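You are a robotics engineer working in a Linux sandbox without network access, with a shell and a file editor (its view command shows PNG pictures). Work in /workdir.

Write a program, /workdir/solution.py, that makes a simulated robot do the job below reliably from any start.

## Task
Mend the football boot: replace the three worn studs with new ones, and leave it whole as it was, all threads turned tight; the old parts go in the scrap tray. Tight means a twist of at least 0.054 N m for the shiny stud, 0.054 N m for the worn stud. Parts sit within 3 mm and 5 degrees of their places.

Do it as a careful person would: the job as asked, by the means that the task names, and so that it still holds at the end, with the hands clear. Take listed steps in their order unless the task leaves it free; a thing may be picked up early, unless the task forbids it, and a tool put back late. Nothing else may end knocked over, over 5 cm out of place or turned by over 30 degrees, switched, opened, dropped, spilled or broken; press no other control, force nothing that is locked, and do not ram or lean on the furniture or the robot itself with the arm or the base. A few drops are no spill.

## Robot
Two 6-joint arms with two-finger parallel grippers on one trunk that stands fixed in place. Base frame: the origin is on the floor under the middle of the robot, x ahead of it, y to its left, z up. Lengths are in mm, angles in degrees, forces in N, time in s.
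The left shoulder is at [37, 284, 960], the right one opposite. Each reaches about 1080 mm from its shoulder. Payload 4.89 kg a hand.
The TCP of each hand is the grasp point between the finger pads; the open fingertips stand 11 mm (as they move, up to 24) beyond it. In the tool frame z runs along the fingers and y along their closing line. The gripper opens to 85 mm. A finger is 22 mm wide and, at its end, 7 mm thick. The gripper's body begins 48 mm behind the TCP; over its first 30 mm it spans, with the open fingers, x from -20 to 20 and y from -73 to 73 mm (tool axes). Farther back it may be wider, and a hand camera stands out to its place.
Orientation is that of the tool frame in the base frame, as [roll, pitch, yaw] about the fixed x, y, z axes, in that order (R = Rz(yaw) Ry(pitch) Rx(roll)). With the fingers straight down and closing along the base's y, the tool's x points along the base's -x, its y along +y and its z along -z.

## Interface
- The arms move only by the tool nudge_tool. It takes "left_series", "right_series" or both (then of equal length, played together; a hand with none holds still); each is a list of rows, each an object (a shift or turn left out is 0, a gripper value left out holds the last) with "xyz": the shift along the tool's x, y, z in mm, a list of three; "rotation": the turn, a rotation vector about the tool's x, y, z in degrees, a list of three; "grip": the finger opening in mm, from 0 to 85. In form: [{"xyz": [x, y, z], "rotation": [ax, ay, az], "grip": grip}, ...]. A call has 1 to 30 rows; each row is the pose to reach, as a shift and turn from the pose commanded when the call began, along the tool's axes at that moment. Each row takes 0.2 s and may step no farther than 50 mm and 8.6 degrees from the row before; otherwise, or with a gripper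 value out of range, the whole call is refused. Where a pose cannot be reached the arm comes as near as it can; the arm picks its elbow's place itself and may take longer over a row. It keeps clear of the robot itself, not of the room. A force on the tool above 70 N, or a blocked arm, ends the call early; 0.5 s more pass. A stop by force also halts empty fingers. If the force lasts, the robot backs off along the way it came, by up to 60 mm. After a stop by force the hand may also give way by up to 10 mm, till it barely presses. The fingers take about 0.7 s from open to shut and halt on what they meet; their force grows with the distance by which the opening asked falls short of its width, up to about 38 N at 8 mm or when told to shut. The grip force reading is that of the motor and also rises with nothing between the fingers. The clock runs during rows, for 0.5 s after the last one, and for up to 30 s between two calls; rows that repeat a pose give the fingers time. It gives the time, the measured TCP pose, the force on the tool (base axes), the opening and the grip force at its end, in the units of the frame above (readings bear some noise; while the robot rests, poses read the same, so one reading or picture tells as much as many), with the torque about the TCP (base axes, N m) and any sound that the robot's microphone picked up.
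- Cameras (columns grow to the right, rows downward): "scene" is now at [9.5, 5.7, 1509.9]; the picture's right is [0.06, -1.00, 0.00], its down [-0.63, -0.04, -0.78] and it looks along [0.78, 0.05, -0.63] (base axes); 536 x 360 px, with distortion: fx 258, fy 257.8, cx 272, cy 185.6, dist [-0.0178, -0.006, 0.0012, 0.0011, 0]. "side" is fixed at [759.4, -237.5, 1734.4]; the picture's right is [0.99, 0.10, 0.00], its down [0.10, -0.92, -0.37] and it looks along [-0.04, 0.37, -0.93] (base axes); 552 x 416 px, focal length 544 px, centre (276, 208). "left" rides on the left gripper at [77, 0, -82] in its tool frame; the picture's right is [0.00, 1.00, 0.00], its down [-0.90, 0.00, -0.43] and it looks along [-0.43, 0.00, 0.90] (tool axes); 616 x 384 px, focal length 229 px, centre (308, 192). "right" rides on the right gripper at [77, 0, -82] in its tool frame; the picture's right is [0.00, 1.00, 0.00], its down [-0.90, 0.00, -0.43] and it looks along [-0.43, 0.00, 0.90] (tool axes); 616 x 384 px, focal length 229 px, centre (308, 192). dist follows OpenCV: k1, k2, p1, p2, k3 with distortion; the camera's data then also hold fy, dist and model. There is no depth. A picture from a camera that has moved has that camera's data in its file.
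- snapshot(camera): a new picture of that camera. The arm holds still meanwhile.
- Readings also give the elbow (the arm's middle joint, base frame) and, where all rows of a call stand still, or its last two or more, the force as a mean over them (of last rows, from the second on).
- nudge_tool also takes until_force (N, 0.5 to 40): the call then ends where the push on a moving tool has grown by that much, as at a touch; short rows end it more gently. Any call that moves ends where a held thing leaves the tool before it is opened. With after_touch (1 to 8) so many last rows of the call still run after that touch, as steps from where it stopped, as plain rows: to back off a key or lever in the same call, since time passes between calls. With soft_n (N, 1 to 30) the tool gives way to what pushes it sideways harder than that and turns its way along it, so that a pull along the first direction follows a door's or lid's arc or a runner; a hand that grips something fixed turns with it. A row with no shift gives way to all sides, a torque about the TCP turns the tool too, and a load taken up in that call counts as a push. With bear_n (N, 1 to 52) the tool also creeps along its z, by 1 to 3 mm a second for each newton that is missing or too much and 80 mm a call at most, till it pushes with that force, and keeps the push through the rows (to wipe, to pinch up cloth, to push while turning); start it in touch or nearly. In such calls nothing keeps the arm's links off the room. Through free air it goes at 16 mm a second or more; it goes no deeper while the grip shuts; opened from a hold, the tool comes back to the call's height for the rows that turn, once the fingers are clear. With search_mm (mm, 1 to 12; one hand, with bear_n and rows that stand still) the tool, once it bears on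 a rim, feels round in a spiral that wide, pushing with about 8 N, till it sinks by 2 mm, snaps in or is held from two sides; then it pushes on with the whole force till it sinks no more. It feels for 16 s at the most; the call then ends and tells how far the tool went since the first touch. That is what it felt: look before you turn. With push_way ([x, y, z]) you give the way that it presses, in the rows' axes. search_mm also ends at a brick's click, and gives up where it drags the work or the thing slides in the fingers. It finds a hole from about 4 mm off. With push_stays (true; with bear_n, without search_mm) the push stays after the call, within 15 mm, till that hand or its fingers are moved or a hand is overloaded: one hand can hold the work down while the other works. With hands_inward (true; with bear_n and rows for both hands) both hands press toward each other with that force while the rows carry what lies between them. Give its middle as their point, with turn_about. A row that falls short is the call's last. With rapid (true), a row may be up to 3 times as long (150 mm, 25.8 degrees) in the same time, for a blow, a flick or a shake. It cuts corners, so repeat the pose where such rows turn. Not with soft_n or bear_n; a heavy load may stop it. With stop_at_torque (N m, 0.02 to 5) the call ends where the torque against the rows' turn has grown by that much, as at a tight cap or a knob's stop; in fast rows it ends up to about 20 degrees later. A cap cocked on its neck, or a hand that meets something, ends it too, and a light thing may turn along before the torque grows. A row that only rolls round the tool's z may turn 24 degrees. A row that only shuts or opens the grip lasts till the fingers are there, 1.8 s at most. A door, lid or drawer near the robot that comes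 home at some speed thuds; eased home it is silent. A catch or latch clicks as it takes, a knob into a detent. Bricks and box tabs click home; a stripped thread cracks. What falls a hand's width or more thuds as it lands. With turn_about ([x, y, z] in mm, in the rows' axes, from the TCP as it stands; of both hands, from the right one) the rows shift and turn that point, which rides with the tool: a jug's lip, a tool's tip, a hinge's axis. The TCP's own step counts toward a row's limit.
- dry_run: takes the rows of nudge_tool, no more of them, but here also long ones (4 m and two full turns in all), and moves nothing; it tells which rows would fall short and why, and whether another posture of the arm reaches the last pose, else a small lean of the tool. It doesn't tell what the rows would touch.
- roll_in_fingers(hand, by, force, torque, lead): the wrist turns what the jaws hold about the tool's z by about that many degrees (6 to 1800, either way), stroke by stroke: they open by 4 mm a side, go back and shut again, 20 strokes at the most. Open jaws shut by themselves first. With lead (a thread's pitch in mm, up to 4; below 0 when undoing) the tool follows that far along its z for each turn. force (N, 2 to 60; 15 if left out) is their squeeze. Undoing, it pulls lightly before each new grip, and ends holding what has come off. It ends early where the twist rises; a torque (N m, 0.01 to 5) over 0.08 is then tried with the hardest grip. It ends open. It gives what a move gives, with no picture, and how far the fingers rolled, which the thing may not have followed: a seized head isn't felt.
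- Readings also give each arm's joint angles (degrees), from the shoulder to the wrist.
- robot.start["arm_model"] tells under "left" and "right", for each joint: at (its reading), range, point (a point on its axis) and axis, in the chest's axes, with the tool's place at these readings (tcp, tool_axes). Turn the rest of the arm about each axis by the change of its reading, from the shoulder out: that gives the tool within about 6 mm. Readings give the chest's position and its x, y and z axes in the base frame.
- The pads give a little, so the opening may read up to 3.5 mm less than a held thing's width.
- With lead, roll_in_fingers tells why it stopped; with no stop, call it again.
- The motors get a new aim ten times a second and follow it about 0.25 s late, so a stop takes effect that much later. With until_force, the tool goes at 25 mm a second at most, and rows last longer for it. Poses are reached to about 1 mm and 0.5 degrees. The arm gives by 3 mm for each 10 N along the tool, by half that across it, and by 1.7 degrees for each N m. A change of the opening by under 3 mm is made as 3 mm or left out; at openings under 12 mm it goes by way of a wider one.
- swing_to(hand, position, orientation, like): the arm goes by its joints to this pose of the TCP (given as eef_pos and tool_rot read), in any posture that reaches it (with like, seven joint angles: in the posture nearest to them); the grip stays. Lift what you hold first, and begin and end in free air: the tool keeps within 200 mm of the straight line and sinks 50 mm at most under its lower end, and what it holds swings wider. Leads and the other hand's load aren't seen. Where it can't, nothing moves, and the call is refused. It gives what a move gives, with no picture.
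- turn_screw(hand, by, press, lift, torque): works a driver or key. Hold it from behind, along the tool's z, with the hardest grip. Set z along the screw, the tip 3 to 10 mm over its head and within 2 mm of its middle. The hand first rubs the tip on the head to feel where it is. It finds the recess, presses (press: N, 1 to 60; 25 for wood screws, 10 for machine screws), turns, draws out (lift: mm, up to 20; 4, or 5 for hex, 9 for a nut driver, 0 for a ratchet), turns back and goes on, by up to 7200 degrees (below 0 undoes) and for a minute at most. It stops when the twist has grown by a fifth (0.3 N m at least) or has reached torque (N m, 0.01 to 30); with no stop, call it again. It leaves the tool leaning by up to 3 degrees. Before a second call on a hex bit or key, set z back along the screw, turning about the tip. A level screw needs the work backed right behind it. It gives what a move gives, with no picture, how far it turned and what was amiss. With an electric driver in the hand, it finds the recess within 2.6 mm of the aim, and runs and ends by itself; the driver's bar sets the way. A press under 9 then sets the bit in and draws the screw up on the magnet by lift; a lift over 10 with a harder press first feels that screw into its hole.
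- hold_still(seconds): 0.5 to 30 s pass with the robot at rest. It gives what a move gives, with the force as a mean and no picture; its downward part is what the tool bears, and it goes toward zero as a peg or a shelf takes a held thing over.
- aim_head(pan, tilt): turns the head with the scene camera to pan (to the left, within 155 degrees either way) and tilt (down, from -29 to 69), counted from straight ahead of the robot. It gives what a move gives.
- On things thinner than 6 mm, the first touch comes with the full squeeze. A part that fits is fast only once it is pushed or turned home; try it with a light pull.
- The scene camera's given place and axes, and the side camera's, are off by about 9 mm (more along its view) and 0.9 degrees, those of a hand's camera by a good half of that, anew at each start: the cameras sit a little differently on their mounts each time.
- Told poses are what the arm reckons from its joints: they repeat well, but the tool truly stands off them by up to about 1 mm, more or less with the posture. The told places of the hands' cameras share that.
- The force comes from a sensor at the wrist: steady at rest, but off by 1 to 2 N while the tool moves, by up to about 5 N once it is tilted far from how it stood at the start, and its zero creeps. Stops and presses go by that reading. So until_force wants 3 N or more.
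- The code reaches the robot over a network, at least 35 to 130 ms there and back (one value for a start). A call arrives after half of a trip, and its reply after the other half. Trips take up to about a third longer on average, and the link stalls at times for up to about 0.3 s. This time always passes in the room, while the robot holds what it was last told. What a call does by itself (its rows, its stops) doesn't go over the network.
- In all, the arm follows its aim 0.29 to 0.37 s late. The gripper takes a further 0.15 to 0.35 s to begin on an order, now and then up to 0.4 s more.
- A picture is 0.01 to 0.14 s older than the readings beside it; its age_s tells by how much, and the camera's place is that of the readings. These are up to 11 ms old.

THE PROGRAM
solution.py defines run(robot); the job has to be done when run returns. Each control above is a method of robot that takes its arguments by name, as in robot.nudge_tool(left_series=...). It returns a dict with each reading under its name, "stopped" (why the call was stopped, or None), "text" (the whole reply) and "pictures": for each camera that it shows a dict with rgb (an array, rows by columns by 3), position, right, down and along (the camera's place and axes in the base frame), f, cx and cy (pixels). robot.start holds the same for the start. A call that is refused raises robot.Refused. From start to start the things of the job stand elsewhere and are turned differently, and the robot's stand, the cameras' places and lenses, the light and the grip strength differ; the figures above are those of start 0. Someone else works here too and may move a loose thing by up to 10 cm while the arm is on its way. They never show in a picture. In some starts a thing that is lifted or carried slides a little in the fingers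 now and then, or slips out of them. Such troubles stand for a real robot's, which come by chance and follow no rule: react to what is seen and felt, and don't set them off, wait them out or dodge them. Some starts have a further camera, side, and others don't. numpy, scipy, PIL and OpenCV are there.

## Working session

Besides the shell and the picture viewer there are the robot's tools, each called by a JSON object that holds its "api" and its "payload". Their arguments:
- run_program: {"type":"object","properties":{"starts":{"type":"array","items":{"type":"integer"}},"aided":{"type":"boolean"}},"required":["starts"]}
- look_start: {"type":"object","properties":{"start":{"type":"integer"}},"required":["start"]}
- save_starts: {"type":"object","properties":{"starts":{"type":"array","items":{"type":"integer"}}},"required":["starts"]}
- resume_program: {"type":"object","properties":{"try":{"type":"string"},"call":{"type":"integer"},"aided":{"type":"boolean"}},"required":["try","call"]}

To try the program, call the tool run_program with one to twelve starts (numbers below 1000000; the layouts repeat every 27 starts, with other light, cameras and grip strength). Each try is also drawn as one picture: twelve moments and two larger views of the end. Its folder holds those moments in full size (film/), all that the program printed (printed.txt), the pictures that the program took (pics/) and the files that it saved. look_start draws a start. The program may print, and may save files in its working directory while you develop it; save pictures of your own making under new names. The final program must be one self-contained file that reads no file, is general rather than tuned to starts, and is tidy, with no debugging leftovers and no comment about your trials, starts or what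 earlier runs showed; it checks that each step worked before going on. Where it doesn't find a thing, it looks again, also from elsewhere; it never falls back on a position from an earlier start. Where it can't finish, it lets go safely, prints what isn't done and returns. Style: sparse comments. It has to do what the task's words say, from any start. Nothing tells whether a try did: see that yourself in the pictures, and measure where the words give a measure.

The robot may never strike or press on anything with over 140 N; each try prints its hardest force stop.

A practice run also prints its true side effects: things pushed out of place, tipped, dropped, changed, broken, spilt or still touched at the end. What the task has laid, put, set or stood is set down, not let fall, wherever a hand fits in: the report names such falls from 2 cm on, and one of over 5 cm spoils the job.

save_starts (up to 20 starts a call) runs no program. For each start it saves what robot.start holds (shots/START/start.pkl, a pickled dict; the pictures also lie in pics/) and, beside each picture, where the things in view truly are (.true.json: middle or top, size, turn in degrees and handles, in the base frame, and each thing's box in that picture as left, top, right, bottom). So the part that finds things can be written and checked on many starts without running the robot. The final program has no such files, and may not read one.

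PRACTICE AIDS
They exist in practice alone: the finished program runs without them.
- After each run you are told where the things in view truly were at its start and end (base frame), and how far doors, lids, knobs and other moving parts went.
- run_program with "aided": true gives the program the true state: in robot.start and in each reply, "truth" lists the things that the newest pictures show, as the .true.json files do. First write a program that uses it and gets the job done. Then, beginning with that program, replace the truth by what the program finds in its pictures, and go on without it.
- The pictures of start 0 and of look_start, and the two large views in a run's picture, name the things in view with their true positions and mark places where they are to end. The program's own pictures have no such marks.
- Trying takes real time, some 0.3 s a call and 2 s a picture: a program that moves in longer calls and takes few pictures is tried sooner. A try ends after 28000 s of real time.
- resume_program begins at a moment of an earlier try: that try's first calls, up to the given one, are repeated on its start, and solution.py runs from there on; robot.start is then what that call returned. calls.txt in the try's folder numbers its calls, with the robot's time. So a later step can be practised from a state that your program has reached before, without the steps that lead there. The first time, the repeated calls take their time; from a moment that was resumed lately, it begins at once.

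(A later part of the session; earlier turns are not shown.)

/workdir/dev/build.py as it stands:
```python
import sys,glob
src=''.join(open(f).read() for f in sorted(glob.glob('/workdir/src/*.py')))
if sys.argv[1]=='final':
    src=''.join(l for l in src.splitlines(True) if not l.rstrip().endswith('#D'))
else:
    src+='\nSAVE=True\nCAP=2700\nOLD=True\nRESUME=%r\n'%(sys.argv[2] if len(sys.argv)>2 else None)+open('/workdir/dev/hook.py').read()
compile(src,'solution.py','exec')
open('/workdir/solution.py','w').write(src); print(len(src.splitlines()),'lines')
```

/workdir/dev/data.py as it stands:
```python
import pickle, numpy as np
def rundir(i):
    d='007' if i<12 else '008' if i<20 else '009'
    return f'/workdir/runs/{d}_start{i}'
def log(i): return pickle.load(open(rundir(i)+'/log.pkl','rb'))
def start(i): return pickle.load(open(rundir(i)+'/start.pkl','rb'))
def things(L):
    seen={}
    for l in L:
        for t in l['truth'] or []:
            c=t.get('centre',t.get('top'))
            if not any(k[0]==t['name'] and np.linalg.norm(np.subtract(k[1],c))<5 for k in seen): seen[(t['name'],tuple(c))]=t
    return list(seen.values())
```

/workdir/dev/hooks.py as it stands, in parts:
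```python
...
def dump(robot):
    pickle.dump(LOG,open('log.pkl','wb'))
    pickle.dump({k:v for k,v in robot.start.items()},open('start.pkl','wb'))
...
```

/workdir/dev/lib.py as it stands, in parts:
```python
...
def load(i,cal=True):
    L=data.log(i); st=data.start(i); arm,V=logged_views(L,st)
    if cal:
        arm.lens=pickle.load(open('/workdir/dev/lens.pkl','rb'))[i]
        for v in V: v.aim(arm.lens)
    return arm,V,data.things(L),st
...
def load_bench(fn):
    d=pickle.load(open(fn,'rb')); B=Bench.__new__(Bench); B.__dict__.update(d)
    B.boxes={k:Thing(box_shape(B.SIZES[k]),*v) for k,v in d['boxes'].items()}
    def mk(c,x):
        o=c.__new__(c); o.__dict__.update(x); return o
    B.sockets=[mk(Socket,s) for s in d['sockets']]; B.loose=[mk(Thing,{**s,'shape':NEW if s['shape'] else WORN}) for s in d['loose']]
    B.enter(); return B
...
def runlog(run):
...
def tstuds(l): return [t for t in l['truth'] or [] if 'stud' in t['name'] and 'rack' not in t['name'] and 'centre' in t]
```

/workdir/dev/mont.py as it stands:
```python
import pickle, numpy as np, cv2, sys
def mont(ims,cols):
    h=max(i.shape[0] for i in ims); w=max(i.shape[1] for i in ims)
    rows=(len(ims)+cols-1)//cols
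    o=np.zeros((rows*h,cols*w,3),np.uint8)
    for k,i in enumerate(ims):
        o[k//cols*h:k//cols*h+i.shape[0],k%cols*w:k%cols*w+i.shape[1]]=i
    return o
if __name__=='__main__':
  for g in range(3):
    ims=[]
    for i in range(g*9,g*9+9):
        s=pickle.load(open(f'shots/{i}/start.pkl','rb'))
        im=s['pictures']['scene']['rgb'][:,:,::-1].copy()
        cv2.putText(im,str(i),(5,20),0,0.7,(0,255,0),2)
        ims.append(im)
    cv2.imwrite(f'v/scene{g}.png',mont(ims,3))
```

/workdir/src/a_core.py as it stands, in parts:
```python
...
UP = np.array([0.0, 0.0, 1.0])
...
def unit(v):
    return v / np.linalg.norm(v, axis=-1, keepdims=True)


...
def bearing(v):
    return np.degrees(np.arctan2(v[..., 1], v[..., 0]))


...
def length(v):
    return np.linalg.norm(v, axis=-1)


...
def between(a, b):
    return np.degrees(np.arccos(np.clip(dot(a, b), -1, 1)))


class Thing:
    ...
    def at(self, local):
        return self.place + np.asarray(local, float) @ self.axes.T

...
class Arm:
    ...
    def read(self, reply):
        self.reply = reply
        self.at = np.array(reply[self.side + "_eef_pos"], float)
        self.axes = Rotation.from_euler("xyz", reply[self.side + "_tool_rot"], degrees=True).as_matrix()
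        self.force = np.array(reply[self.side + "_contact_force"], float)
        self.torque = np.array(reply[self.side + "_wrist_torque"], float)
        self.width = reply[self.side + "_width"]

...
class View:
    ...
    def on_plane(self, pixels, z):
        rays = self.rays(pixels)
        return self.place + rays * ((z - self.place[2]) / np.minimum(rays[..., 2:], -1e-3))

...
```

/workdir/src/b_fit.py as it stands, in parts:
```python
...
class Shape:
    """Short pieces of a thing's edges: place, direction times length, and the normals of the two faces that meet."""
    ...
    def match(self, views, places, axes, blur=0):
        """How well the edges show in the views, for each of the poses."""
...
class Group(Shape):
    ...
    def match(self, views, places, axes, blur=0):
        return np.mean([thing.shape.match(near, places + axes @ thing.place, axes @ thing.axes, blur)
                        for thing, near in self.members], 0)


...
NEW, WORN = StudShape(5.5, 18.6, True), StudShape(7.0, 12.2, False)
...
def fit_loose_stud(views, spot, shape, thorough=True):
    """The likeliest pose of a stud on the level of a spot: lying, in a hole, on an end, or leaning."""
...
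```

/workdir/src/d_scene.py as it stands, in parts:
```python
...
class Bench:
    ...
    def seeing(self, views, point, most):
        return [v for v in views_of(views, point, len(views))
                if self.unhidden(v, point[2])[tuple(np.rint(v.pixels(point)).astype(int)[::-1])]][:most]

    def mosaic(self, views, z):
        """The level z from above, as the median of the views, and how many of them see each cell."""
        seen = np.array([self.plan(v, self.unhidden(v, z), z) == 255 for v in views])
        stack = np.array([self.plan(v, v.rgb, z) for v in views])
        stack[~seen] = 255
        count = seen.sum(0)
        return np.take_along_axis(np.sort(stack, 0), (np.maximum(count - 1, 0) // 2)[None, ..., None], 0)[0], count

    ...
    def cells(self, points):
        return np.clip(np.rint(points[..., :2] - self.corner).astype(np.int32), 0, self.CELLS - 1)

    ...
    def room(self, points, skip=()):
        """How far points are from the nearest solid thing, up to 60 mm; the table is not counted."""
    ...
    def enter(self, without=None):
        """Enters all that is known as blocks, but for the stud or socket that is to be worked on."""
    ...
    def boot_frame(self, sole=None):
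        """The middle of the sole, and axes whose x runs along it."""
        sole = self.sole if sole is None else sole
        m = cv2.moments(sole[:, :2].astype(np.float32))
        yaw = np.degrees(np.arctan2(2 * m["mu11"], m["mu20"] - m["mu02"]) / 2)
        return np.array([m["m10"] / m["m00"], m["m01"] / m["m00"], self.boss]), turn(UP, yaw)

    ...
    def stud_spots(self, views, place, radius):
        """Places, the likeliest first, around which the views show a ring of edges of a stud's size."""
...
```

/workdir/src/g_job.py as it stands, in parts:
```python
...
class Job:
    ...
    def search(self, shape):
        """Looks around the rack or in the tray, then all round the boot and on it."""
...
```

View /workdir/v/m.png

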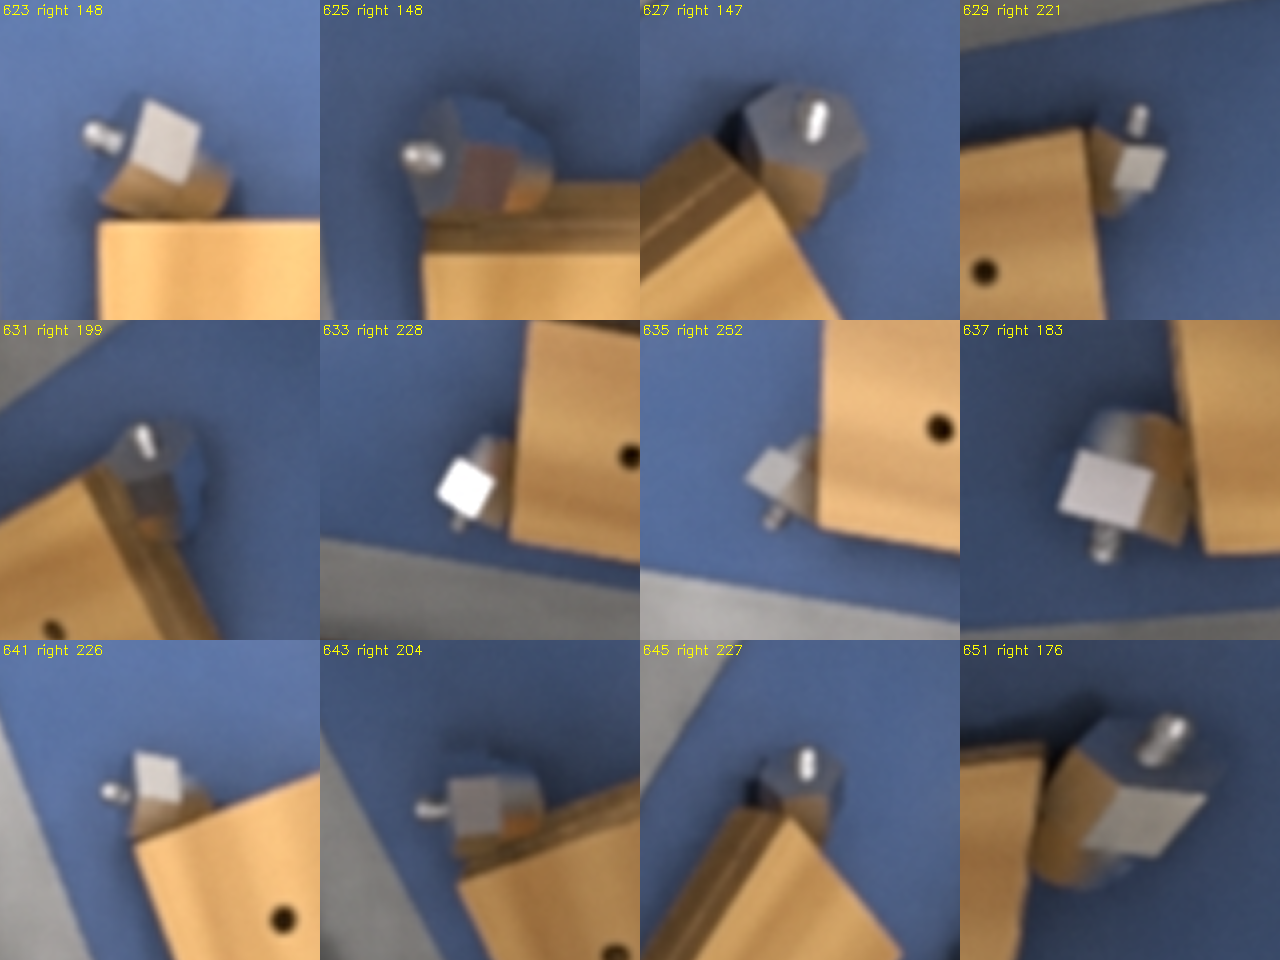

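```bash
cd /workdir/dev; cat > t_40.py <<'EOF'
from lib import *
import zlib, io
exec(open('/workdir/dev/hook.py').read().split('class Pick')[0].split('class Spy')[0])
def unpick(fn,robot=None):
    u=pickle.Unpickler(io.BytesIO(zlib.decompress(open(fn,'rb').read()))); u.persistent_load=lambda k: robot if k=='robot' else globals()[k.split()[-1]]
    return u.load()
L,view=runlog('015_start40')
job=unpick('/workdir/runs/015_start40/state_620.z'); B=job.bench; B.enter()
c=np.array([738.5,-71.8,750.5])
print(B.boxes['rack'].place,bearing(B.boxes['rack'].axes[:,0]))
for lo,hi,place,r in((621,628,c,50),(628,640,B.boxes['rack'].place,135),(640,652,B.boot_frame()[0]+[0,-130,-160],135),(652,664,B.boot_frame()[0]+[-150,-100,-160],135)):
    V=[view(l) for l in L if lo<l['n']<hi and l['cam']!='scene']
    S=B.stud_spots(V,place,r)
    for k,(s,name) in enumerate(S):
        if length(s[:2]-c[:2])<14:
            near=B.seeing(V,s+8*UP,5)
            print(lo,k,len(S),s,name,[v.n for v in near],'quick %.2f'%fit_loose_stud(near,s,NEW,False).score,end=' ')
            f=fit_loose_stud(near,s,NEW); print('full %.2f'%f.score,f.at([0,0,7]),between(f.axes[:,2],UP).round(),'edge %.2f'%Shape.match(NEW,near,f.place[None],f.axes)[0],[round(float(NEW.match([v],f.place[None],f.axes)[0]),2) for v in near])
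EOF
OMP_NUM_THREADS=1 python t_40.py
```

```text
[817.68 -54.84 741.02] 0.22912196132036797
621 0 5 [735.   -75.   739.86] table [627, 625, 623] quick 0.38 full 0.55 [738.34 -73.1  750.84] 114.0 edge 0.58 [0.43, 0.51, 0.82]
628 0 15 [733.   -75.   739.86] table [637, 631, 629, 633, 635] quick 0.43 full 0.61 [737.38 -72.99 751.12] 118.0 edge 0.55 [0.77, 0.46, 0.85, 0.79, 0.33]
640 0 13 [733.   -72.   739.86] table [651, 643, 641, 645] quick 0.40 full 0.55 [738.16 -72.8  751.23] 116.0 edge 0.53 [0.82, 0.58, 0.5, 0.29]
652 3 14 [738.   -77.   739.86] table [657, 661, 659, 663, 653] quick 0.35 full 0.47 [737.7  -74.1  751.08] 128.0 edge 0.41 [0.86, 0.66, 0.42, 0.41, 0.2]
652 10 14 [751.   -76.   759.86] rack [657, 659, 661, 663, 653] quick 0.14 full 0.15 [750.15 -70.7  770.31] 131.0 edge 0.28 [0.21, 0.09, 0.26, 0.11, 0.26]
```

```bash
cd /workdir/dev; sed -i 's/OLD=True/OLD=False/' build.py; cat >> lib.py <<'EOF'
import zlib, io
def unpick(fn,robot=None):
    u=pickle.Unpickler(io.BytesIO(zlib.decompress(open(fn,'rb').read()))); u.persistent_load=lambda k: robot if k=='robot' else globals()[k.split()[-1]]
    return u.load()
def states(run): return sorted((int(f.split('_')[-1][:-2]),f) for f in glob.glob('/workdir/runs/'+run+'/state_*.z'))
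EOF
cat > t_cand.py <<'EOF'
# candidates with per-view scores
from lib import *
import contextlib
def hidden(B,v,f):
    pts=f.at(f.shape.hull); out=0
    line=pts[:,None]+unit(v.place-pts)[:,None]*np.arange(3,40,3)[:,None]
    return float((B.room(line,[k for k in B.blocks if k not in('rack','plate','tray')]).min(1)<-1).mean())
def cands(B,V,place,r,truth,tag):
    out=[]; found=[]
    for rank,(s,name) in enumerate(B.stud_spots(V,place,r)[:int(r/10)+2]):
        near=B.seeing(V,s+8*UP,5)
        if len(near)<2 or any(length(s+8*UP-m)<13 and sc>0.7 for m,sc in found): continue
        q=fit_loose_stud(near,s,NEW,False).score
        t=min(truth,key=lambda t:length(s[:2]-t['centre'][:2])) if truth else None
        real=t is not None and length(s[:2]-t['centre'][:2])<10 and abs(t['centre'][2]-s[2]-9)<8
        if q<0.3 and not real: continue
        f=fit_loose_stud(near,s,NEW); found.append((f.at(NEW.middle),f.score))
        e=[float(Shape.match(NEW,[v],f.place[None],f.axes)[0]) for v in near]; a=[float(NEW.match([v],f.place[None],f.axes)[0]) for v in near]
        d=min([length(f.at([0,0,7])-t['centre']) for t in truth] or [99]); t=min(truth,key=lambda t:length(f.at([0,0,7])-t['centre'])) if truth else {'name':''}
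        out.append(dict(tag=tag,rank=rank,support=name,q=q,score=f.score,e=e,a=a,hid=[hidden(B,v,f) for v in near],far=[length(v.place-s) for v in near],d=d,name=t['name'],at=f.at(NEW.middle),tilt=between(f.axes[:,2],UP),n=[getattr(v,'n',0) for v in near]))
    return out
R=[]
if sys.argv[1]=='s':
  for i in range(27):
    arm,V,T,st=load(i); B=load_bench('benches/%d.pkl'%i); B.loose=[]; B.enter()
    R+=cands(B,V,B.boxes['rack'].place,135,[t for t in T if 'stud' in t['name'] and 'rack' not in t['name']],'s%d'%i); print(i,len(R),flush=True)
    pickle.dump(R,open('cand_s.pkl','wb'))
else:
  for run in ['015_start%d'%k for k in(40,43,31,28,35,41)]:
    L,view=runlog(run); S=states(run); txt=open('/workdir/runs/'+run+'/printed.txt').read()
    for (n0,fn),(n1,_) in zip(S,S[1:]):
        if not re.search(r'== \[%d\] t=\S+ (supply|look_for_lost|clear_away)'%n0,txt) or (run.endswith('40') and n0>760) or (run.endswith('41') and n0>430): continue
        B=unpick(fn).bench; B.loose=[]; B.enter(); ls=[l for l in L if n0<l['n']<n1 and l['cam']!='scene']
        groups=[]
        for l in ls:
            if groups and l['n']-groups[-1][-1]['n']<=2 and l['cam']==groups[-1][-1]['cam'] and len(groups[-1])<6: groups[-1].append(l)
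            else: groups.append([l])
        for g in groups:
            if len(g)<3: continue
            V=[view(l) for l in g]; place=np.median([v.on_plane(v.centre+[0,-50],B.mat) for v in V],0)
            truth={tuple(t['centre']):t for l in g for t in tstuds(l)}
            R+=cands(B,V,place,135,list(truth.values()),'%s/%d'%(run[9:],g[0]['n'])); print(run,g[0]['n'],len(R),flush=True)
        pickle.dump(R,open('cand_r.pkl','wb'))
EOF
(OMP_NUM_THREADS=1 nohup python t_cand.py s > /tmp/cs.txt 2>&1 &); (OMP_NUM_THREADS=1 nohup python t_cand.py r > /tmp/cr.txt 2>&1 &); sleep 60; tail -3 /tmp/cs.txt /tmp/cr.txt
```

```text
tail: option used in invalid context -- 3
```

```bash
cd /workdir; for s in 43 31 28 35; do echo "### $s"; cut -c1-150 runs/015_start$s/printed.txt | awk '/^pick/{p=$0} /^   held/{h=$0} /true centre/{c=$0} /^insert/{ if(p!=""){print p; print h; print c; p=""}; print; ins=1; next} /^   pull/{if(ins) printf "%s", $0; next} /^==|Trouble/{if(ins) print "\n" $0; ins=0} /stud in/{print}'; done | cut -c1-170
```

```text
### 43
pick [ 784.  -190.7  749.9] merit 8.8 lean 64 open 29 short -0.4 True [ 0.3 -3.8 -0.4]
   held 1.03 w18.5 [-5.3 -0.1 27.8] [-0.4   0.02 -0.92] moved [-3.4 -0.5  2.9] 3
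      true centre err (tool) [-2.1 -0.5  2.5] tilt 0 mine 3
insert [0. 0. 0.] True [-0.1 -0.5 -0. ] sweep 80 lean 23 [ 0.6 -1.8 -0.4]
   pull 2.0: -0.9   pull 3.5: -1.0   pull 5.0: -0.8insert [-3.  1.  0.] True [-0.   0.   0.2] sweep 80 lean 23 [ 0.  -1.3 -0.8]
   pull 2.0: -0.8   pull 3.5: -0.1   pull 5.0: -0.4insert [ 3. -1.  0.] True [ 0.1 -0.2 -0.4] sweep 80 lean 23 [ 1.6 -3.4 -1.6]
   pull 2.0: 1.8   pull 3.5: 3.5   pull 5.0: 7.3
== [332] t=704.7 drive_home [ 832. -427.]
   stud in: 0.97 True [ 0.4 -0.3  0.4] flat 5
pick [ 826.5 -214.7  750.2] merit 7.1 lean 64 open 29 short -0.4 True [-0.8 -3.9 -0.5]
   held 1.03 w18.5 [-3.8  0.3 28.1] [-0.41 -0.05 -0.91] moved [-3.8 -0.2  1. ] 9
      true centre err (tool) [-1.7  0.1  1.1] tilt 6 mine 9
insert [0. 0. 0.] True [ 0.6 -0.4  0.6] sweep 80 lean 24 [ 0.3 -1.2 -1. ]
   pull 2.0: 4.1
== [452] t=970.4 drive_home [ 830. -346.]
   stud in: 1.20 True [ 0.8 -0.2  0.1] flat 4
pick [ 789.2 -186.2  748.6] merit 8.0 lean 64 open 29 short -0.6 True [ 0.1 -3.7 -0.2]
   held 0.87 w18.5 [-2.9  0.  26.3] [-0.44 -0.01 -0.9 ] moved [-0.4  0.4 -0.3] 1
      true centre err (tool) [-0.2 -0.2  0.7] tilt 0 mine 1
insert [0. 0. 0.] True [-0.4  0.1  0.3] sweep 80 lean 26 [0.  0.5 0.5]
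   pull 2.0: 5.0
== [568] t=1227.2 drive_home [ 714. -298.]
   stud in: 1.06 True [ 1.  -0.5 -0.2] flat -4
   stud in: 1.02 True [ 0.2 -0.9  0.1] flat 1
   stud in: 0.93 True [ 0.2 -0.2 -0.4] flat 3
   stud in: 1.02 True [ 0.2 -0.2 -0.2] flat 2
### 31
pick [ 711.7 -203.6  750.2] merit 5.5 lean 52 open 25 short -0.8 True [ 0.1 -1.   3.1]
   held 1.25 w18.4 [-0.6  0.  26.1] [ 0.61 -0.   -0.79] moved [-0.3 -0.7 -0.2] 0
      true centre err (tool) [-1.   0.  -0.2] tilt 1 mine 1
insert [0. 0. 0.] True [ 0.1 -0.4  0.2] sweep 80 lean 38 [-0.8 -0.1  1.6]
   pull 2.0: 3.5   pull 3.5: 9.1
== [392] t=826.6 drive_home [ 891. -113.]
   stud in: 1.01 True [-0.1 -0.4  0.4] flat -1
pick [673.8  18.8 749. ] merit 7.9 lean 64 open 29 short -0.6 True [-1.2 -1.3  0.6]
   held 0.87 w18.4 [-3.2  0.  25.9] [-0.43 -0.01 -0.9 ] moved [-0.3  0.3 -0.2] 0
      true centre err (tool) [-0.9 -0.   0.3] tilt 1 mine 0
insert [0. 0. 0.] True [0.2 0.7 0.1] sweep 80 lean 26 [ 0.1 -0.1  1.3]
   pull 2.0: 7.6
== [552] t=1215.4 drive_home [831. -56.]
   stud in: 0.94 True [ 0.5 -0.7 -0.4] flat -3
pick [686.1  19.3 750.7] merit 8.3 lean 64 open 25 short -0.7 True [-0.9 -1.4  1.1]
   held 0.71 w18.4 [-1.2 -0.6 25.3] [-0.43  0.12 -0.89] moved [-0.1 -0.4 -0.1] 7
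      true centre err (tool) [ 0.8  0.2 -1.8] tilt 1 mine 8
insert [0. 0. 0.] True [ 0.7 -0.1  1.5] sweep 80 lean 27 [-0.1 -0.7  2.2]
   pull 2.0: 2.2   pull 3.5: 0.9   pull 5.0: 1.3insert [-2. -3.  0.] True [-0.5  0.2  1.5] sweep 80 lean 27 [ 0.  -0.2  2.5]
   pull 2.0: 0.7   pull 3.5: 0.8   pull 5.0: 1.5insert [2. 3. 0.] True [ 0.3 -0.4  1.5] sweep 80 lean 27 [-0.2 -0.3  2.6]
   pull 2.0: 0.8   pull 3.5: 0.7   pull 5.0: 0.7insert [ 2. -3.  0.] True [-0.2  0.7  1.5] sweep 80 lean 27 [-0.1 -0.2  2.3]
   pull 2.0: 0.7   pull 3.5: 1.1   pull 5.0: 1.4insert [-2.  3.  0.] True [ 0.4 -0.9  1.4] sweep 80 lean 27 [ 0.4 -0.5  2.3]
   pull 2.0: 2.9   pull 3.5: 9.9
== [717] t=1590.2 drive_home [ 715. -107.]
   stud in: 1.06 True [ 0.6 -0.3 -0.4] flat -5
   stud in: 1.03 True [-0.  -0.8 -1.2] flat -1
   stud in: 0.91 True [-0.1 -0.  -0.2] flat 5
   stud in: 0.96 True [ 0.  -0.3 -0.9] flat -3
### 28
pick [680.  253.5 749.2] merit 7.6 lean 60 open 29 short -0.7 True [ 0.3 -1.2  3.3]
   held 0.94 w16.0 [-1.3  0.  26.5] [-0.49 -0.01 -0.87] moved [ 0.5 -0.5  0.4] 1
      true centre err (tool) [-0.9  0.1  0.8] tilt 1 mine 1
insert [0. 0. 0.] True [ 1.1 -0.   0.4] sweep 80 lean 30 [ 4.8 -3.2  1.9]
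   pull 2.0: 3.4   pull 3.5: 5.3
== [356] t=789.4 drive_home [891.  87.]
   stud in: 0.98 True [-0.3  0.2 -0.2] flat -1
pick [728.3 228.4 749.2] merit 6.6 lean 60 open 25 short -0.7 True [-1.4 -1.9  3.1]
   held 0.79 w18.4 [-1.7 -0.1 25.8] [-0.54  0.01 -0.84] moved [-0.5 -0.1 -0.4] 1
      true centre err (tool) [0.1 0.4 0.1] tilt 1 mine 1
insert [0. 0. 0.] True [-0.1 -0.2  0.6] sweep 80 lean 33 [-0.2 -0.8  2.9]
   pull 2.0: 3.6
== [515] t=1168.3 drive_home [831. 144.]
   stud in: 1.11 True [ 0.4 -0.1 -0.4] flat -2
pick [693.7 231.  748.8] merit 5.4 lean 52 open 29 short -0.6 True [ 0.  -1.8  4.4]
   held 1.34 w18.4 [-0.6 -0.1 27.3] [ 0.62  0.01 -0.79] moved [-0.3 -0.6 -0.2] 0
      true centre err (tool) [-0.2 -0.   1. ] tilt 0 mine 0
insert [0. 0. 0.] True [-0.1  0.1  0.1] sweep 80 lean 38 [ 1.1 -2.1  1.2]
   pull 2.0: 2.0   pull 3.5: 8.8
== [665] t=1492.8 drive_home [716.  94.]
   stud in: 1.09 True [0.2 0.7 0.1] flat -3
   stud in: 1.19 True [-0.3 -0.1  0. ] flat 3
   stud in: 0.96 True [ 0.2  0.1 -0.7] flat 4
   stud in: 1.03 True [-0.1  0.  -0.2] flat 3
### 35
pick [ 863.3 -104.   770. ] merit 10.4 lean 16 open 25 short -0.8 True [0.3 0.7 1.5]
   held 0.74 w16.0 [ 8.3 -0.5 26.6] [-0.28  0.11 -0.95] moved [ 1.  -1.2  0.7] 7
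      true centre err (tool) [ 0.   1.2 -1.1] tilt 0 mine 7
insert [0. 0. 0.] True [-0.5  0.1  3. ] sweep 80 lean 18 [0.2 0.5 0.5]
   pull 2.0: -0.1   pull 3.5: -0.3   pull 5.0: -0.2insert [-3. -2.  0.] True [ 0.  -0.4  4.8] sweep 80 lean 18 [0.8 0.2 0.5]
   pull 2.0: -0.4   pull 3.5: -0.3   pull 5.0: 0.3insert [3. 2. 0.] True [0.  0.2 4.7] sweep 80 lean 18 [0.3 0.3 0.7]
   pull 2.0: -0.5   pull 3.5: -0.5   pull 5.0: -0.4insert [-0. -3.  0.] True [-0.3 -0.1  4.5] sweep 80 lean 18 [0.2 0.2 0.4]
   pull 2.0: 0.0   pull 3.5: -0.2   pull 5.0: -0.4insert [0. 3. 0.] True [ 0.2 -0.3  5.9] sweep 80 lean 18 [0.2 0.2 0.1]
   pull 2.0: 0.0   pull 3.5: -0.2   pull 5.0: 0.2insert [ 3. -2.  0.] True [-0.4  0.3  6.1] sweep 80 lean 18 [0.2 0.2 0.6]
   pull 2.0: -0.3   pull 3.5: -0.4   pull 5.0: 0.3insert [-3.  2.  0.] True [ 0.1 -0.3  5.9] sweep 80 lean 18 [0.2 0.1 0.8]
   pull 2.0: -0.6   pull 3.5: -0.3   pull 5.0: 0.0
Trouble: a new stud does not take the thread
pick [705.3 118.3 752.5] merit 11.0 lean 52 open 29 short -0.6 True [-0.7 -1.8  2.5]
   held 0.78 w18.2 [ 6.2  0.1 24. ] [-0.27 -0.02 -0.96] moved [-0.   0.3 -0. ] 1
      true centre err (tool) [ 0.5  1.  -0.6] tilt 4 mine 1
insert [0. 0. 0.] True [-0.2  0.1  0.3] sweep 80 lean 16 [-0.9 -1.   0.3]
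   pull 2.0: 1.2   pull 3.5: 4.8
== [476] t=1065.8 drive_home [891. -13.]
   stud in: 1.10 True [ 0.4  0.6 -0.5] flat 0
pick [685.5 123.9 749. ] merit 7.9 lean 64 open 29 short -0.2 True [ 2.2 -0.3  1.2]
   held 0.60 w18.2 [-2.5 -0.5 26.9] [-0.44  0.11 -0.89] moved [ 0.2 -0.2  0.2] 6
      true centre err (tool) [-0.8  1.  -0.1] tilt 1 mine 7
insert [0. 0. 0.] True [ 0.8 -0.3  0.7] sweep 80 lean 27 [0.4 0.4 0.7]
   pull 2.0: 0.3   pull 3.5: 0.9   pull 5.0: 0.4insert [-3. -1.  0.] True [-0.6 -0.4  0.8] sweep 80 lean 27 [0.2 0.2 0.5]
   pull 2.0: -0.3   pull 3.5: -0.3   pull 5.0: 0.0insert [3. 1. 0.] True [0.4 0.2 0.8] sweep 80 lean 27 [0.4 0.3 0.5]
   pull 2.0: -0.4   pull 3.5: 0.0   pull 5.0: -0.4insert [-1. -3.  0.] True [0.1 0.7 1. ] sweep 80 lean 27 [0.3 0.6 0.5]
   pull 2.0: 0.6   pull 3.5: 3.3   pull 5.0: 4.7
== [654] t=1512.2 drive_home [831.  45.]
   stud in: 1.09 True [ 0.7  0.1 -0.2] flat 7
pick [687.9 126.2 749.5] merit 5.5 lean 52 open 29 short -0.6 True [ 0.3 -2.   2.5]
   held 1.23 w18.2 [ 0.  -0.1 27.5] [ 0.61  0.03 -0.79] moved [ 0.2 -0.   0.1] 1
      true centre err (tool) [ 1.3  0.3 -0.2] tilt 1 mine 1
insert [0. 0. 0.] True [0.4 0.2 1.3] sweep 80 lean 38 [ 0.  -0.5  0. ]
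   pull 2.0: 3.3   pull 3.5: 5.0
== [844] t=1922.8 drive_home [716.  -5.]
   stud in: 1.04 True [ 0.8 -0.1 -0.1] flat 1
   stud in: 1.07 True [0.  0.3 0.3] flat 3
   stud in: 0.95 True [-0.1  0.4 -0.2] flat 0
   stud in: 1.14 True [-0.1 -0.1 -0.6] flat 6
```

```bash
cd /workdir; for s in 31 35 41; do echo "### $s"; cut -c1-190 runs/015_start$s/printed.txt | grep -v "^   twist\|^   grip\|^   pull\|^   track\|^survey" | grep -B5 -A6 "slipped" | tail -n 14; done; tail -n 3 /tmp/cs.txt; tail -n 3 /tmp/cr.txt; ls runs/015_start31 | head -30
```

```text
### 31
   loose new table [ 784.1 -247.1  750.7] t98 0.95;
      true err [-0.4  0.5  1.8] tilt 90
pick [ 784.1 -247.1  750.7] merit 12.8 lean 1 open 33 short -0.7 True [-0.7 -0.5  0.6]
   held 1.02 w22.8 [ 7.8 -5.5 14.8] [-0.67  0.73  0.09] moved [ 0.5 -0.1  0.4] 3
      true centre err (tool) [-0.1 -0.2 -0.7] tilt 92 mine 94
Trouble: a stud slipped out of the fingers
== [319] t=691.2 use
== [344] t=725.7 look_for_lost
   loose new table [ 711.6 -203.6  749.3] t93 0.77; new plate [ 740.1 -105.2  767.1] t123 0.59;
== [356] t=740.4 supply [ 890. -113.]
   loose new table [ 711.7 -203.6  750.2] t90 0.93;
      true err [0.5 0.5 1.2] tilt 90
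### 35
   loose new table [881.6 -65.1 749.9] t90 0.88;
      true err [0.6 1.7 0.9] tilt 90
pick [881.6 -65.1 749.9] merit 10.7 lean 17 open 29 short -0.6 True [0.3 1.1 1.3]
   held 0.78 w18.2 [-2.5 -0.3 20.4] [ 0.95  0.06 -0.29] moved [-0.3  0.  -0.2] 4
      true centre err (tool) [-2.7 -0.2  0.2] tilt 90 mine 89
Trouble: a stud slipped out of the fingers
== [742] t=1712.7 use
== [771] t=1760.5 look_for_lost
   loose new table [614.  -23.2 748. ] t90 0.80;
== [783] t=1778.4 supply [716.  -5.]
   loose new table [614.1 -23.4 748.3] t90 0.96;
      true err [ 0.3 -0.4  0.3] tilt 90
### 41
      true err [ 0.3  0.8 -0.6] tilt 111
--
   loose new table [700.6 -31.8 749.3] t103 0.80;
      true err [-0.6  0.3 -0.6] tilt 105
pick [700.6 -31.8 749.3] merit 4.2 lean 60 open 29 short -0.4 True [ 2.7 -0.5  3.1]
   held 0.92 w18.5 [ 2.4 -0.1 27.9] [-0.82  0.03 -0.57] moved [ 0.9 -0.5  0.5] 13
      true centre err (tool) [0.5 0.6 1.4] tilt 3 mine 13
Trouble: a stud slipped out of the fingers
== [1261] t=2517.5 use
== [1286] t=2557.5 look_for_lost
   loose new boot [747.5  48.7 903.7] t90 1.07;
== [1298] t=2573.7 supply [722.  46.]
   loose new boot [747.4  48.5 903.8] t90 1.24;
      true err [-0.3  0.2 -0.2] tilt 90
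11 59
12 63
13 67
015_start40 818 71
015_start40 833 74
015_start40 845 83
calls.txt
film
film.png
log.pkl
pics
printed.txt
solution.py
state_1.z
state_149.z
state_217.z
state_286.z
state_319.z
state_32.z
state_344.z
state_356.z
state_392.z
state_493.z
state_516.z
state_552.z
state_612.z
state_653.z
state_717.z
state_782.z
```

```bash
cd /workdir; sed -n 312,320p runs/015_start31/calls.txt | cut -c1-250; echo; sed -n 736,743p runs/015_start35/calls.txt | cut -c1-250; echo; sed -n 1252,1262p runs/015_start41/calls.txt | cut -c1-250; cd dev; cat > t_mat.py <<'EOF'
from lib import *
ims=[]
for i in (0,5,13,16):
    arm,V,T,st=load(i); B=load_bench('benches/%d.pkl'%i)
    pic,count=B.mosaic(V,B.mat); im=np.ascontiguousarray(pic[:,:,::-1]); im[count==0]=0
    cv2.drawContours(im,cv2.findContours(B.mat_area,0,1)[0],-1,(0,255,0),1)
    cv2.polylines(im,[B.cells(B.sole)],True,(0,0,255))
    for x in range(500,1200,100): cv2.putText(im,str(x),(int(x-B.corner[0]),15),0,0.4,(0,255,255))
    ims.append(im)
cv2.imwrite('/workdir/v/m.png',mont(ims,2))
EOF
OMP_NUM_THREADS=1 python t_mat.py
```

```text
312 677.3 s nudge_tool
313 679.0 s nudge_tool
314 679.0 s snapshot
315 685.9 s nudge_tool
316 687.4 s hold_still
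317 688.5 s hold_still
318 689.8 s nudge_tool
319 691.2 s nudge_tool
320 694.2 s nudge_tool

736 1699.9 s nudge_tool
737 1700.0 s snapshot
738 1706.9 s nudge_tool
739 1708.5 s hold_still
740 1709.6 s hold_still
741 1711.1 s nudge_tool
742 1712.7 s nudge_tool
743 1716.2 s nudge_tool

1252 2503.9 s nudge_tool
1253 2504.8 s nudge_tool
1254 2505.8 s nudge_tool
1255 2506.7 s nudge_tool
1256 2507.9 s hold_still
1257 2511.7 s nudge_tool
1258 2513.3 s hold_still
1259 2514.4 s hold_still
1260 2516.0 s nudge_tool
1261 2517.5 s nudge_tool
1262 2520.8 s nudge_tool
```

View /workdir/v/m.png

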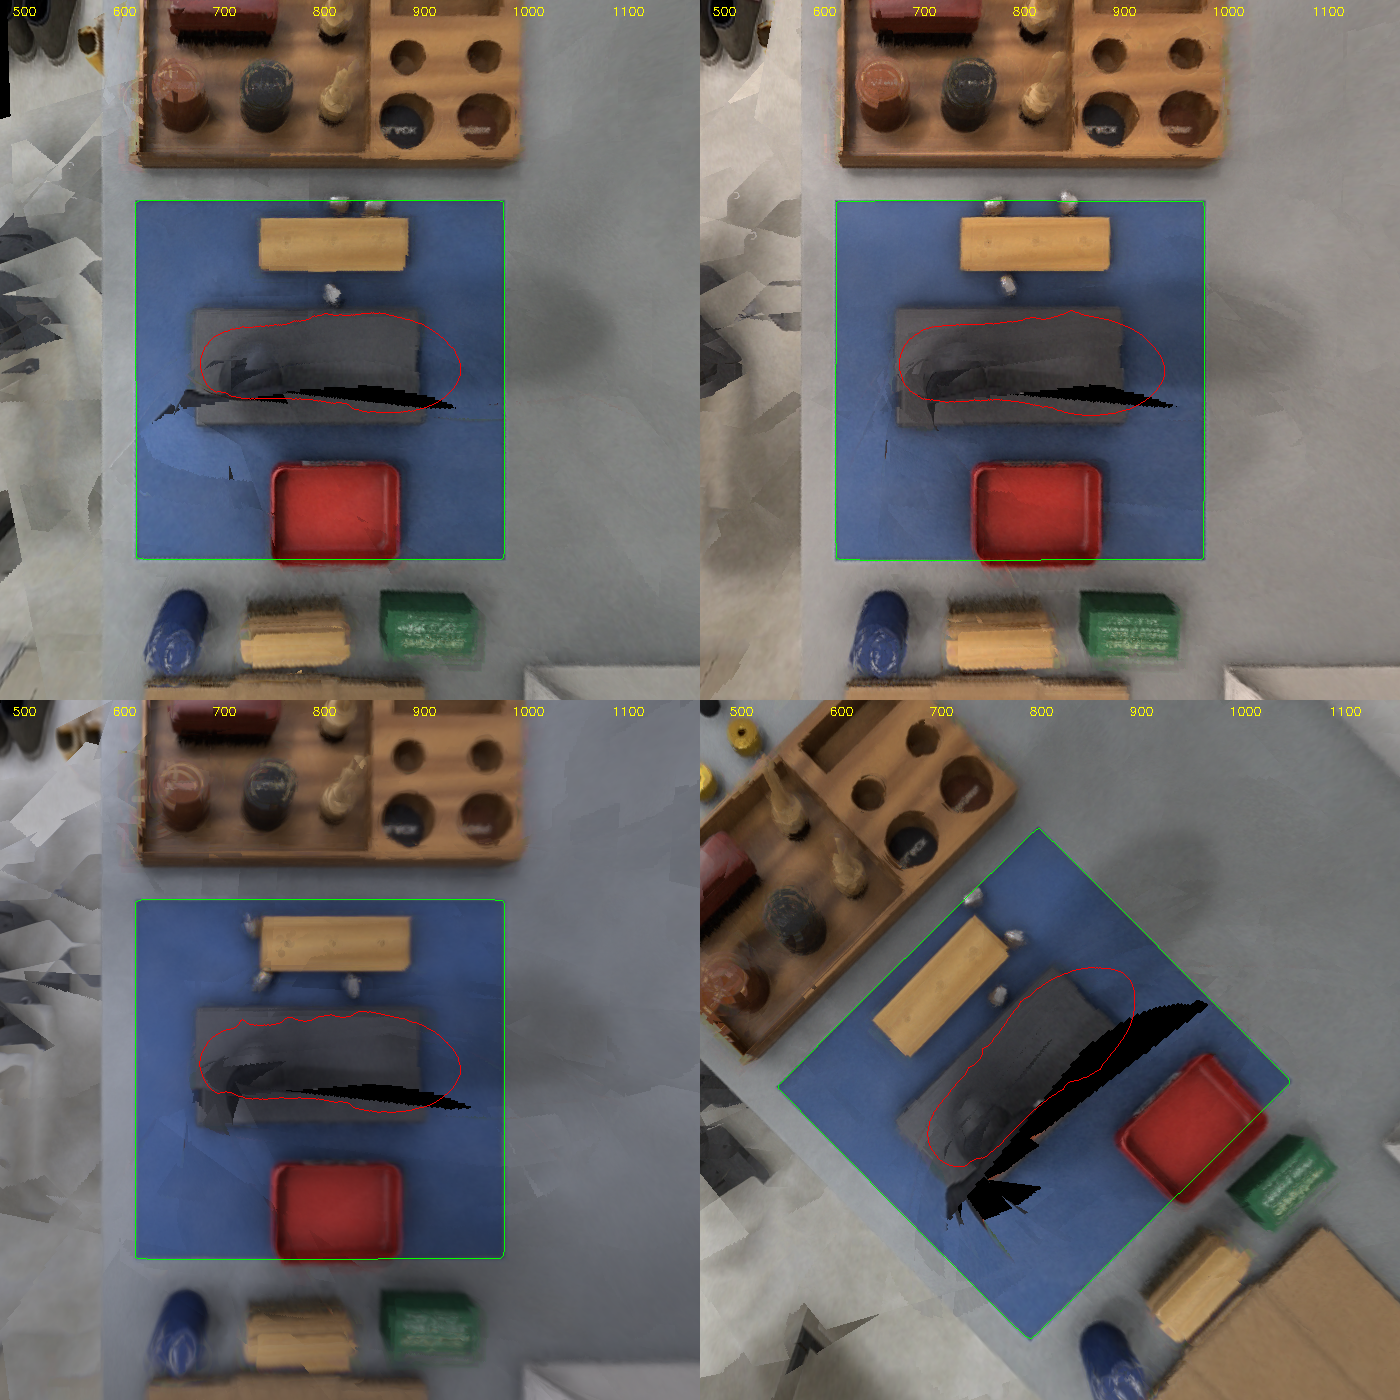

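```bash
cd /workdir/dev; sleep 240; tail -n 1 /tmp/cs.txt; tail -n 1 /tmp/cr.txt; cat > t_cand2.py <<'EOF'
import pickle, numpy as np
R=pickle.load(open('cand_s.pkl','rb'))+pickle.load(open('cand_r.pkl','rb'))
real=[r for r in R if r['d']<4 and r['name'].startswith('shiny')]; false=[r for r in R if r['d']>12]
print(len(R),len(real),len(false))
def top(v,share): v=np.sort(v)[::-1]; return v[:max(2,int(np.ceil(len(v)*share)))].mean()
def vis(r,k):
    h=np.array(r['hid']); keep=np.argsort(h)[:max(2,(h<0.25).sum())]; return np.array(r[k])[keep]
stats={'score':lambda r:r['score'],'edge':lambda r:np.mean(r['e']),'top.6':lambda r:min(top(r['a'],.6),1.7*top(r['e'],.6)),
 'vis':lambda r:min(vis(r,'a').mean(),1.7*vis(r,'e').mean()),'vis top':lambda r:min(top(vis(r,'a'),.6),1.7*top(vis(r,'e'),.6)),
 'e+.5c':lambda r:np.mean(r['e'])*.5+np.mean(r['a'])*.5,'vis e+.5c':lambda r:vis(r,'e').mean()*.5+vis(r,'a').mean()*.5,
 'e+c+':lambda r:np.mean(np.maximum(r['e'],r['a'])),'vis e+c+':lambda r:min(np.mean(np.maximum(vis(r,'e'),vis(r,'a'))),1.7*vis(r,'e').mean())}
np.set_printoptions(precision=2,suppress=True,linewidth=200)
for k,f in stats.items():
    a=np.sort([f(r) for r in real]); b=np.sort([f(r) for r in false])[::-1]
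    print('%-10s real'%k,a[:12],'false',b[:10],'auc err',np.mean(a[:,None]<b).round(4))
print('quick of real',np.sort([r['q'] for r in real])[:15])
for r in sorted(false,key=lambda r:-r['score'])[:12]: print('F',r['tag'],r['support'],r['at'].round(),'%.2f'%r['score'],np.array(r['e']),np.array(r['a']),np.array(r['hid']))
for r in sorted(real,key=lambda r:r['score'])[:12]: print('R',r['tag'],r['support'],r['at'].round(),'%.2f'%r['score'],np.array(r['e']),np.array(r['a']),np.array(r['hid']))
EOF
python t_cand2.py
```

```text
26 127
015_start41 430 248
375 155 135
score      real [0.44 0.47 0.48 0.51 0.52 0.52 0.53 0.55 0.56 0.56 0.57 0.58] false [0.6  0.6  0.58 0.58 0.58 0.56 0.56 0.56 0.56 0.55] auc err 0.0103
edge       real [0.37 0.38 0.38 0.39 0.39 0.4  0.41 0.42 0.42 0.43 0.43 0.43] false [0.5  0.47 0.46 0.45 0.44 0.44 0.44 0.44 0.43 0.43] auc err 0.014
top.6      real [0.52 0.57 0.61 0.62 0.62 0.63 0.65 0.65 0.66 0.66 0.67 0.67] false [0.71 0.66 0.65 0.65 0.61 0.61 0.6  0.59 0.59 0.59] auc err 0.0043
vis        real [0.49 0.5  0.52 0.53 0.56 0.56 0.57 0.59 0.6  0.6  0.61 0.61] false [0.65 0.62 0.61 0.6  0.6  0.59 0.59 0.58 0.58 0.58] auc err 0.0077
vis top    real [0.52 0.57 0.61 0.62 0.62 0.63 0.65 0.65 0.66 0.67 0.67 0.67] false [0.71 0.66 0.65 0.65 0.61 0.61 0.6  0.59 0.59 0.59] auc err 0.0043
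e+.5c      real [0.43 0.43 0.45 0.47 0.48 0.49 0.5  0.51 0.52 0.52 0.52 0.53] false [0.52 0.52 0.51 0.5  0.5  0.5  0.5  0.5  0.5  0.49] auc err 0.0073
vis e+.5c  real [0.43 0.45 0.47 0.48 0.49 0.5  0.51 0.52 0.52 0.52 0.53 0.53] false [0.53 0.52 0.52 0.51 0.5  0.5  0.5  0.5  0.5  0.5 ] auc err 0.006
e+c+       real [0.48 0.49 0.5  0.52 0.53 0.56 0.57 0.58 0.58 0.59 0.6  0.6 ] false [0.67 0.67 0.66 0.66 0.66 0.66 0.64 0.63 0.62 0.62] auc err 0.017
vis e+c+   real [0.49 0.5  0.52 0.53 0.56 0.57 0.58 0.59 0.6  0.6  0.61 0.61] false [0.65 0.62 0.61 0.6  0.6  0.59 0.59 0.58 0.58 0.58] auc err 0.0074
quick of real [0.32 0.37 0.39 0.39 0.41 0.41 0.42 0.42 0.42 0.43 0.44 0.47 0.47 0.47 0.48]
F 40/833 table [ 878. -103.  751.] 0.60 [0.36 0.34] [0.68 0.66] [0. 0.]
F 40/845 plate [706.  90. 766.] 0.60 [0.35 0.37] [0.63 0.65] [0. 0.]
F 43/515 table [ 749. -542.  752.] 0.58 [0.4  0.46 0.39] [0.46 0.78 0.63] [0. 0. 0.]
F 40/714 plate [704.  89. 765.] 0.58 [0.35 0.35] [0.62 0.62] [0. 0.]
F 40/714 plate [721. 117. 764.] 0.58 [0.35 0.33] [0.66 0.67] [0. 0.]
F 40/845 plate [702. 116. 764.] 0.56 [0.26 0.4 ] [0.61 0.72] [0. 0.]
F 40/833 table [ 943. -104.  749.] 0.56 [0.28 0.35 0.31 0.38] [0.52 0.71 0.65 0.66] [0. 0. 0. 0.]
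F s1 plate [745.  92. 764.] 0.56 [0.34 0.49 0.27 0.48] [0.47 0.7  0.56 0.68] [0. 0. 0. 0.]
F s23 plate [746.  -9. 766.] 0.56 [0.53 0.44 0.44 0.24 0.34] [0.62 0.6  0.57 0.49 0.62] [0. 0. 0. 0. 0.]
F 35/316 plate [748.  -8. 763.] 0.55 [0.47 0.44] [0.61 0.57] [0. 0.]
F 43/283 plate [ 684. -310.  768.] 0.54 [0.62 0.16] [0.61 0.5 ] [0. 0.]
F 40/845 plate [699.  13. 765.] 0.54 [0.29 0.33] [0.63 0.68] [0. 0.]
R 40/781 table [737. -73. 751.] 0.44 [0.59 0.43 0.33 0.31 0.19] [0.84 0.62 0.38 0.43 0.18] [0. 0. 0. 0. 0.]
R s13 table [738. -73. 751.] 0.47 [0.32 0.51 0.4  0.42 0.3 ] [0.4  0.67 0.54 0.48 0.42] [0.   0.   0.   0.   0.11]
R 40/320 table [737. -71. 750.] 0.48 [0.72 0.25 0.53 0.07 0.32] [0.86 0.27 0.68 0.14 0.45] [0.   0.   0.   0.28 0.25]
R 40/635 table [737. -71. 749.] 0.51 [0.65 0.39 0.52 0.12 0.4 ] [0.79 0.57 0.65 0.12 0.53] [0.   0.   0.   0.08 0.17]
R 40/659 table [739. -72. 750.] 0.52 [0.42 0.61 0.42] [0.45 0.71 0.51] [0. 0. 0.]
R 40/499 table [738. -70. 749.] 0.52 [0.64 0.25] [0.76 0.28] [0.   0.17]
R 40/623 table [738. -72. 750.] 0.53 [0.47 0.5  0.65 0.44 0.63] [0.45 0.48 0.76 0.47 0.72] [0. 0. 0. 0. 0.]
R 40/291 table [836. -11. 751.] 0.55 [0.38 0.34 0.45] [0.59 0.56 0.64] [0. 0. 0.]
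R 40/757 table [738. -72. 751.] 0.56 [0.68 0.53 0.55 0.56 0.28] [0.81 0.55 0.55 0.64 0.35] [0.   0.   0.   0.03 0.25]
R 40/769 table [739. -72. 751.] 0.56 [0.74 0.48 0.45 0.32] [0.82 0.62 0.51 0.27] [0.   0.   0.08 0.19]
R 31/358 table [ 900. -218.  751.] 0.57 [0.29 0.86 0.42 0.54] [0.14 1.01 0.58 0.66] [0.61 0.   0.   0.  ]
R 40/520 table [715. -40. 748.] 0.58 [0.6  0.5  0.53 0.3 ] [0.73 0.56 0.57 0.48] [0. 0. 0. 0.]
```

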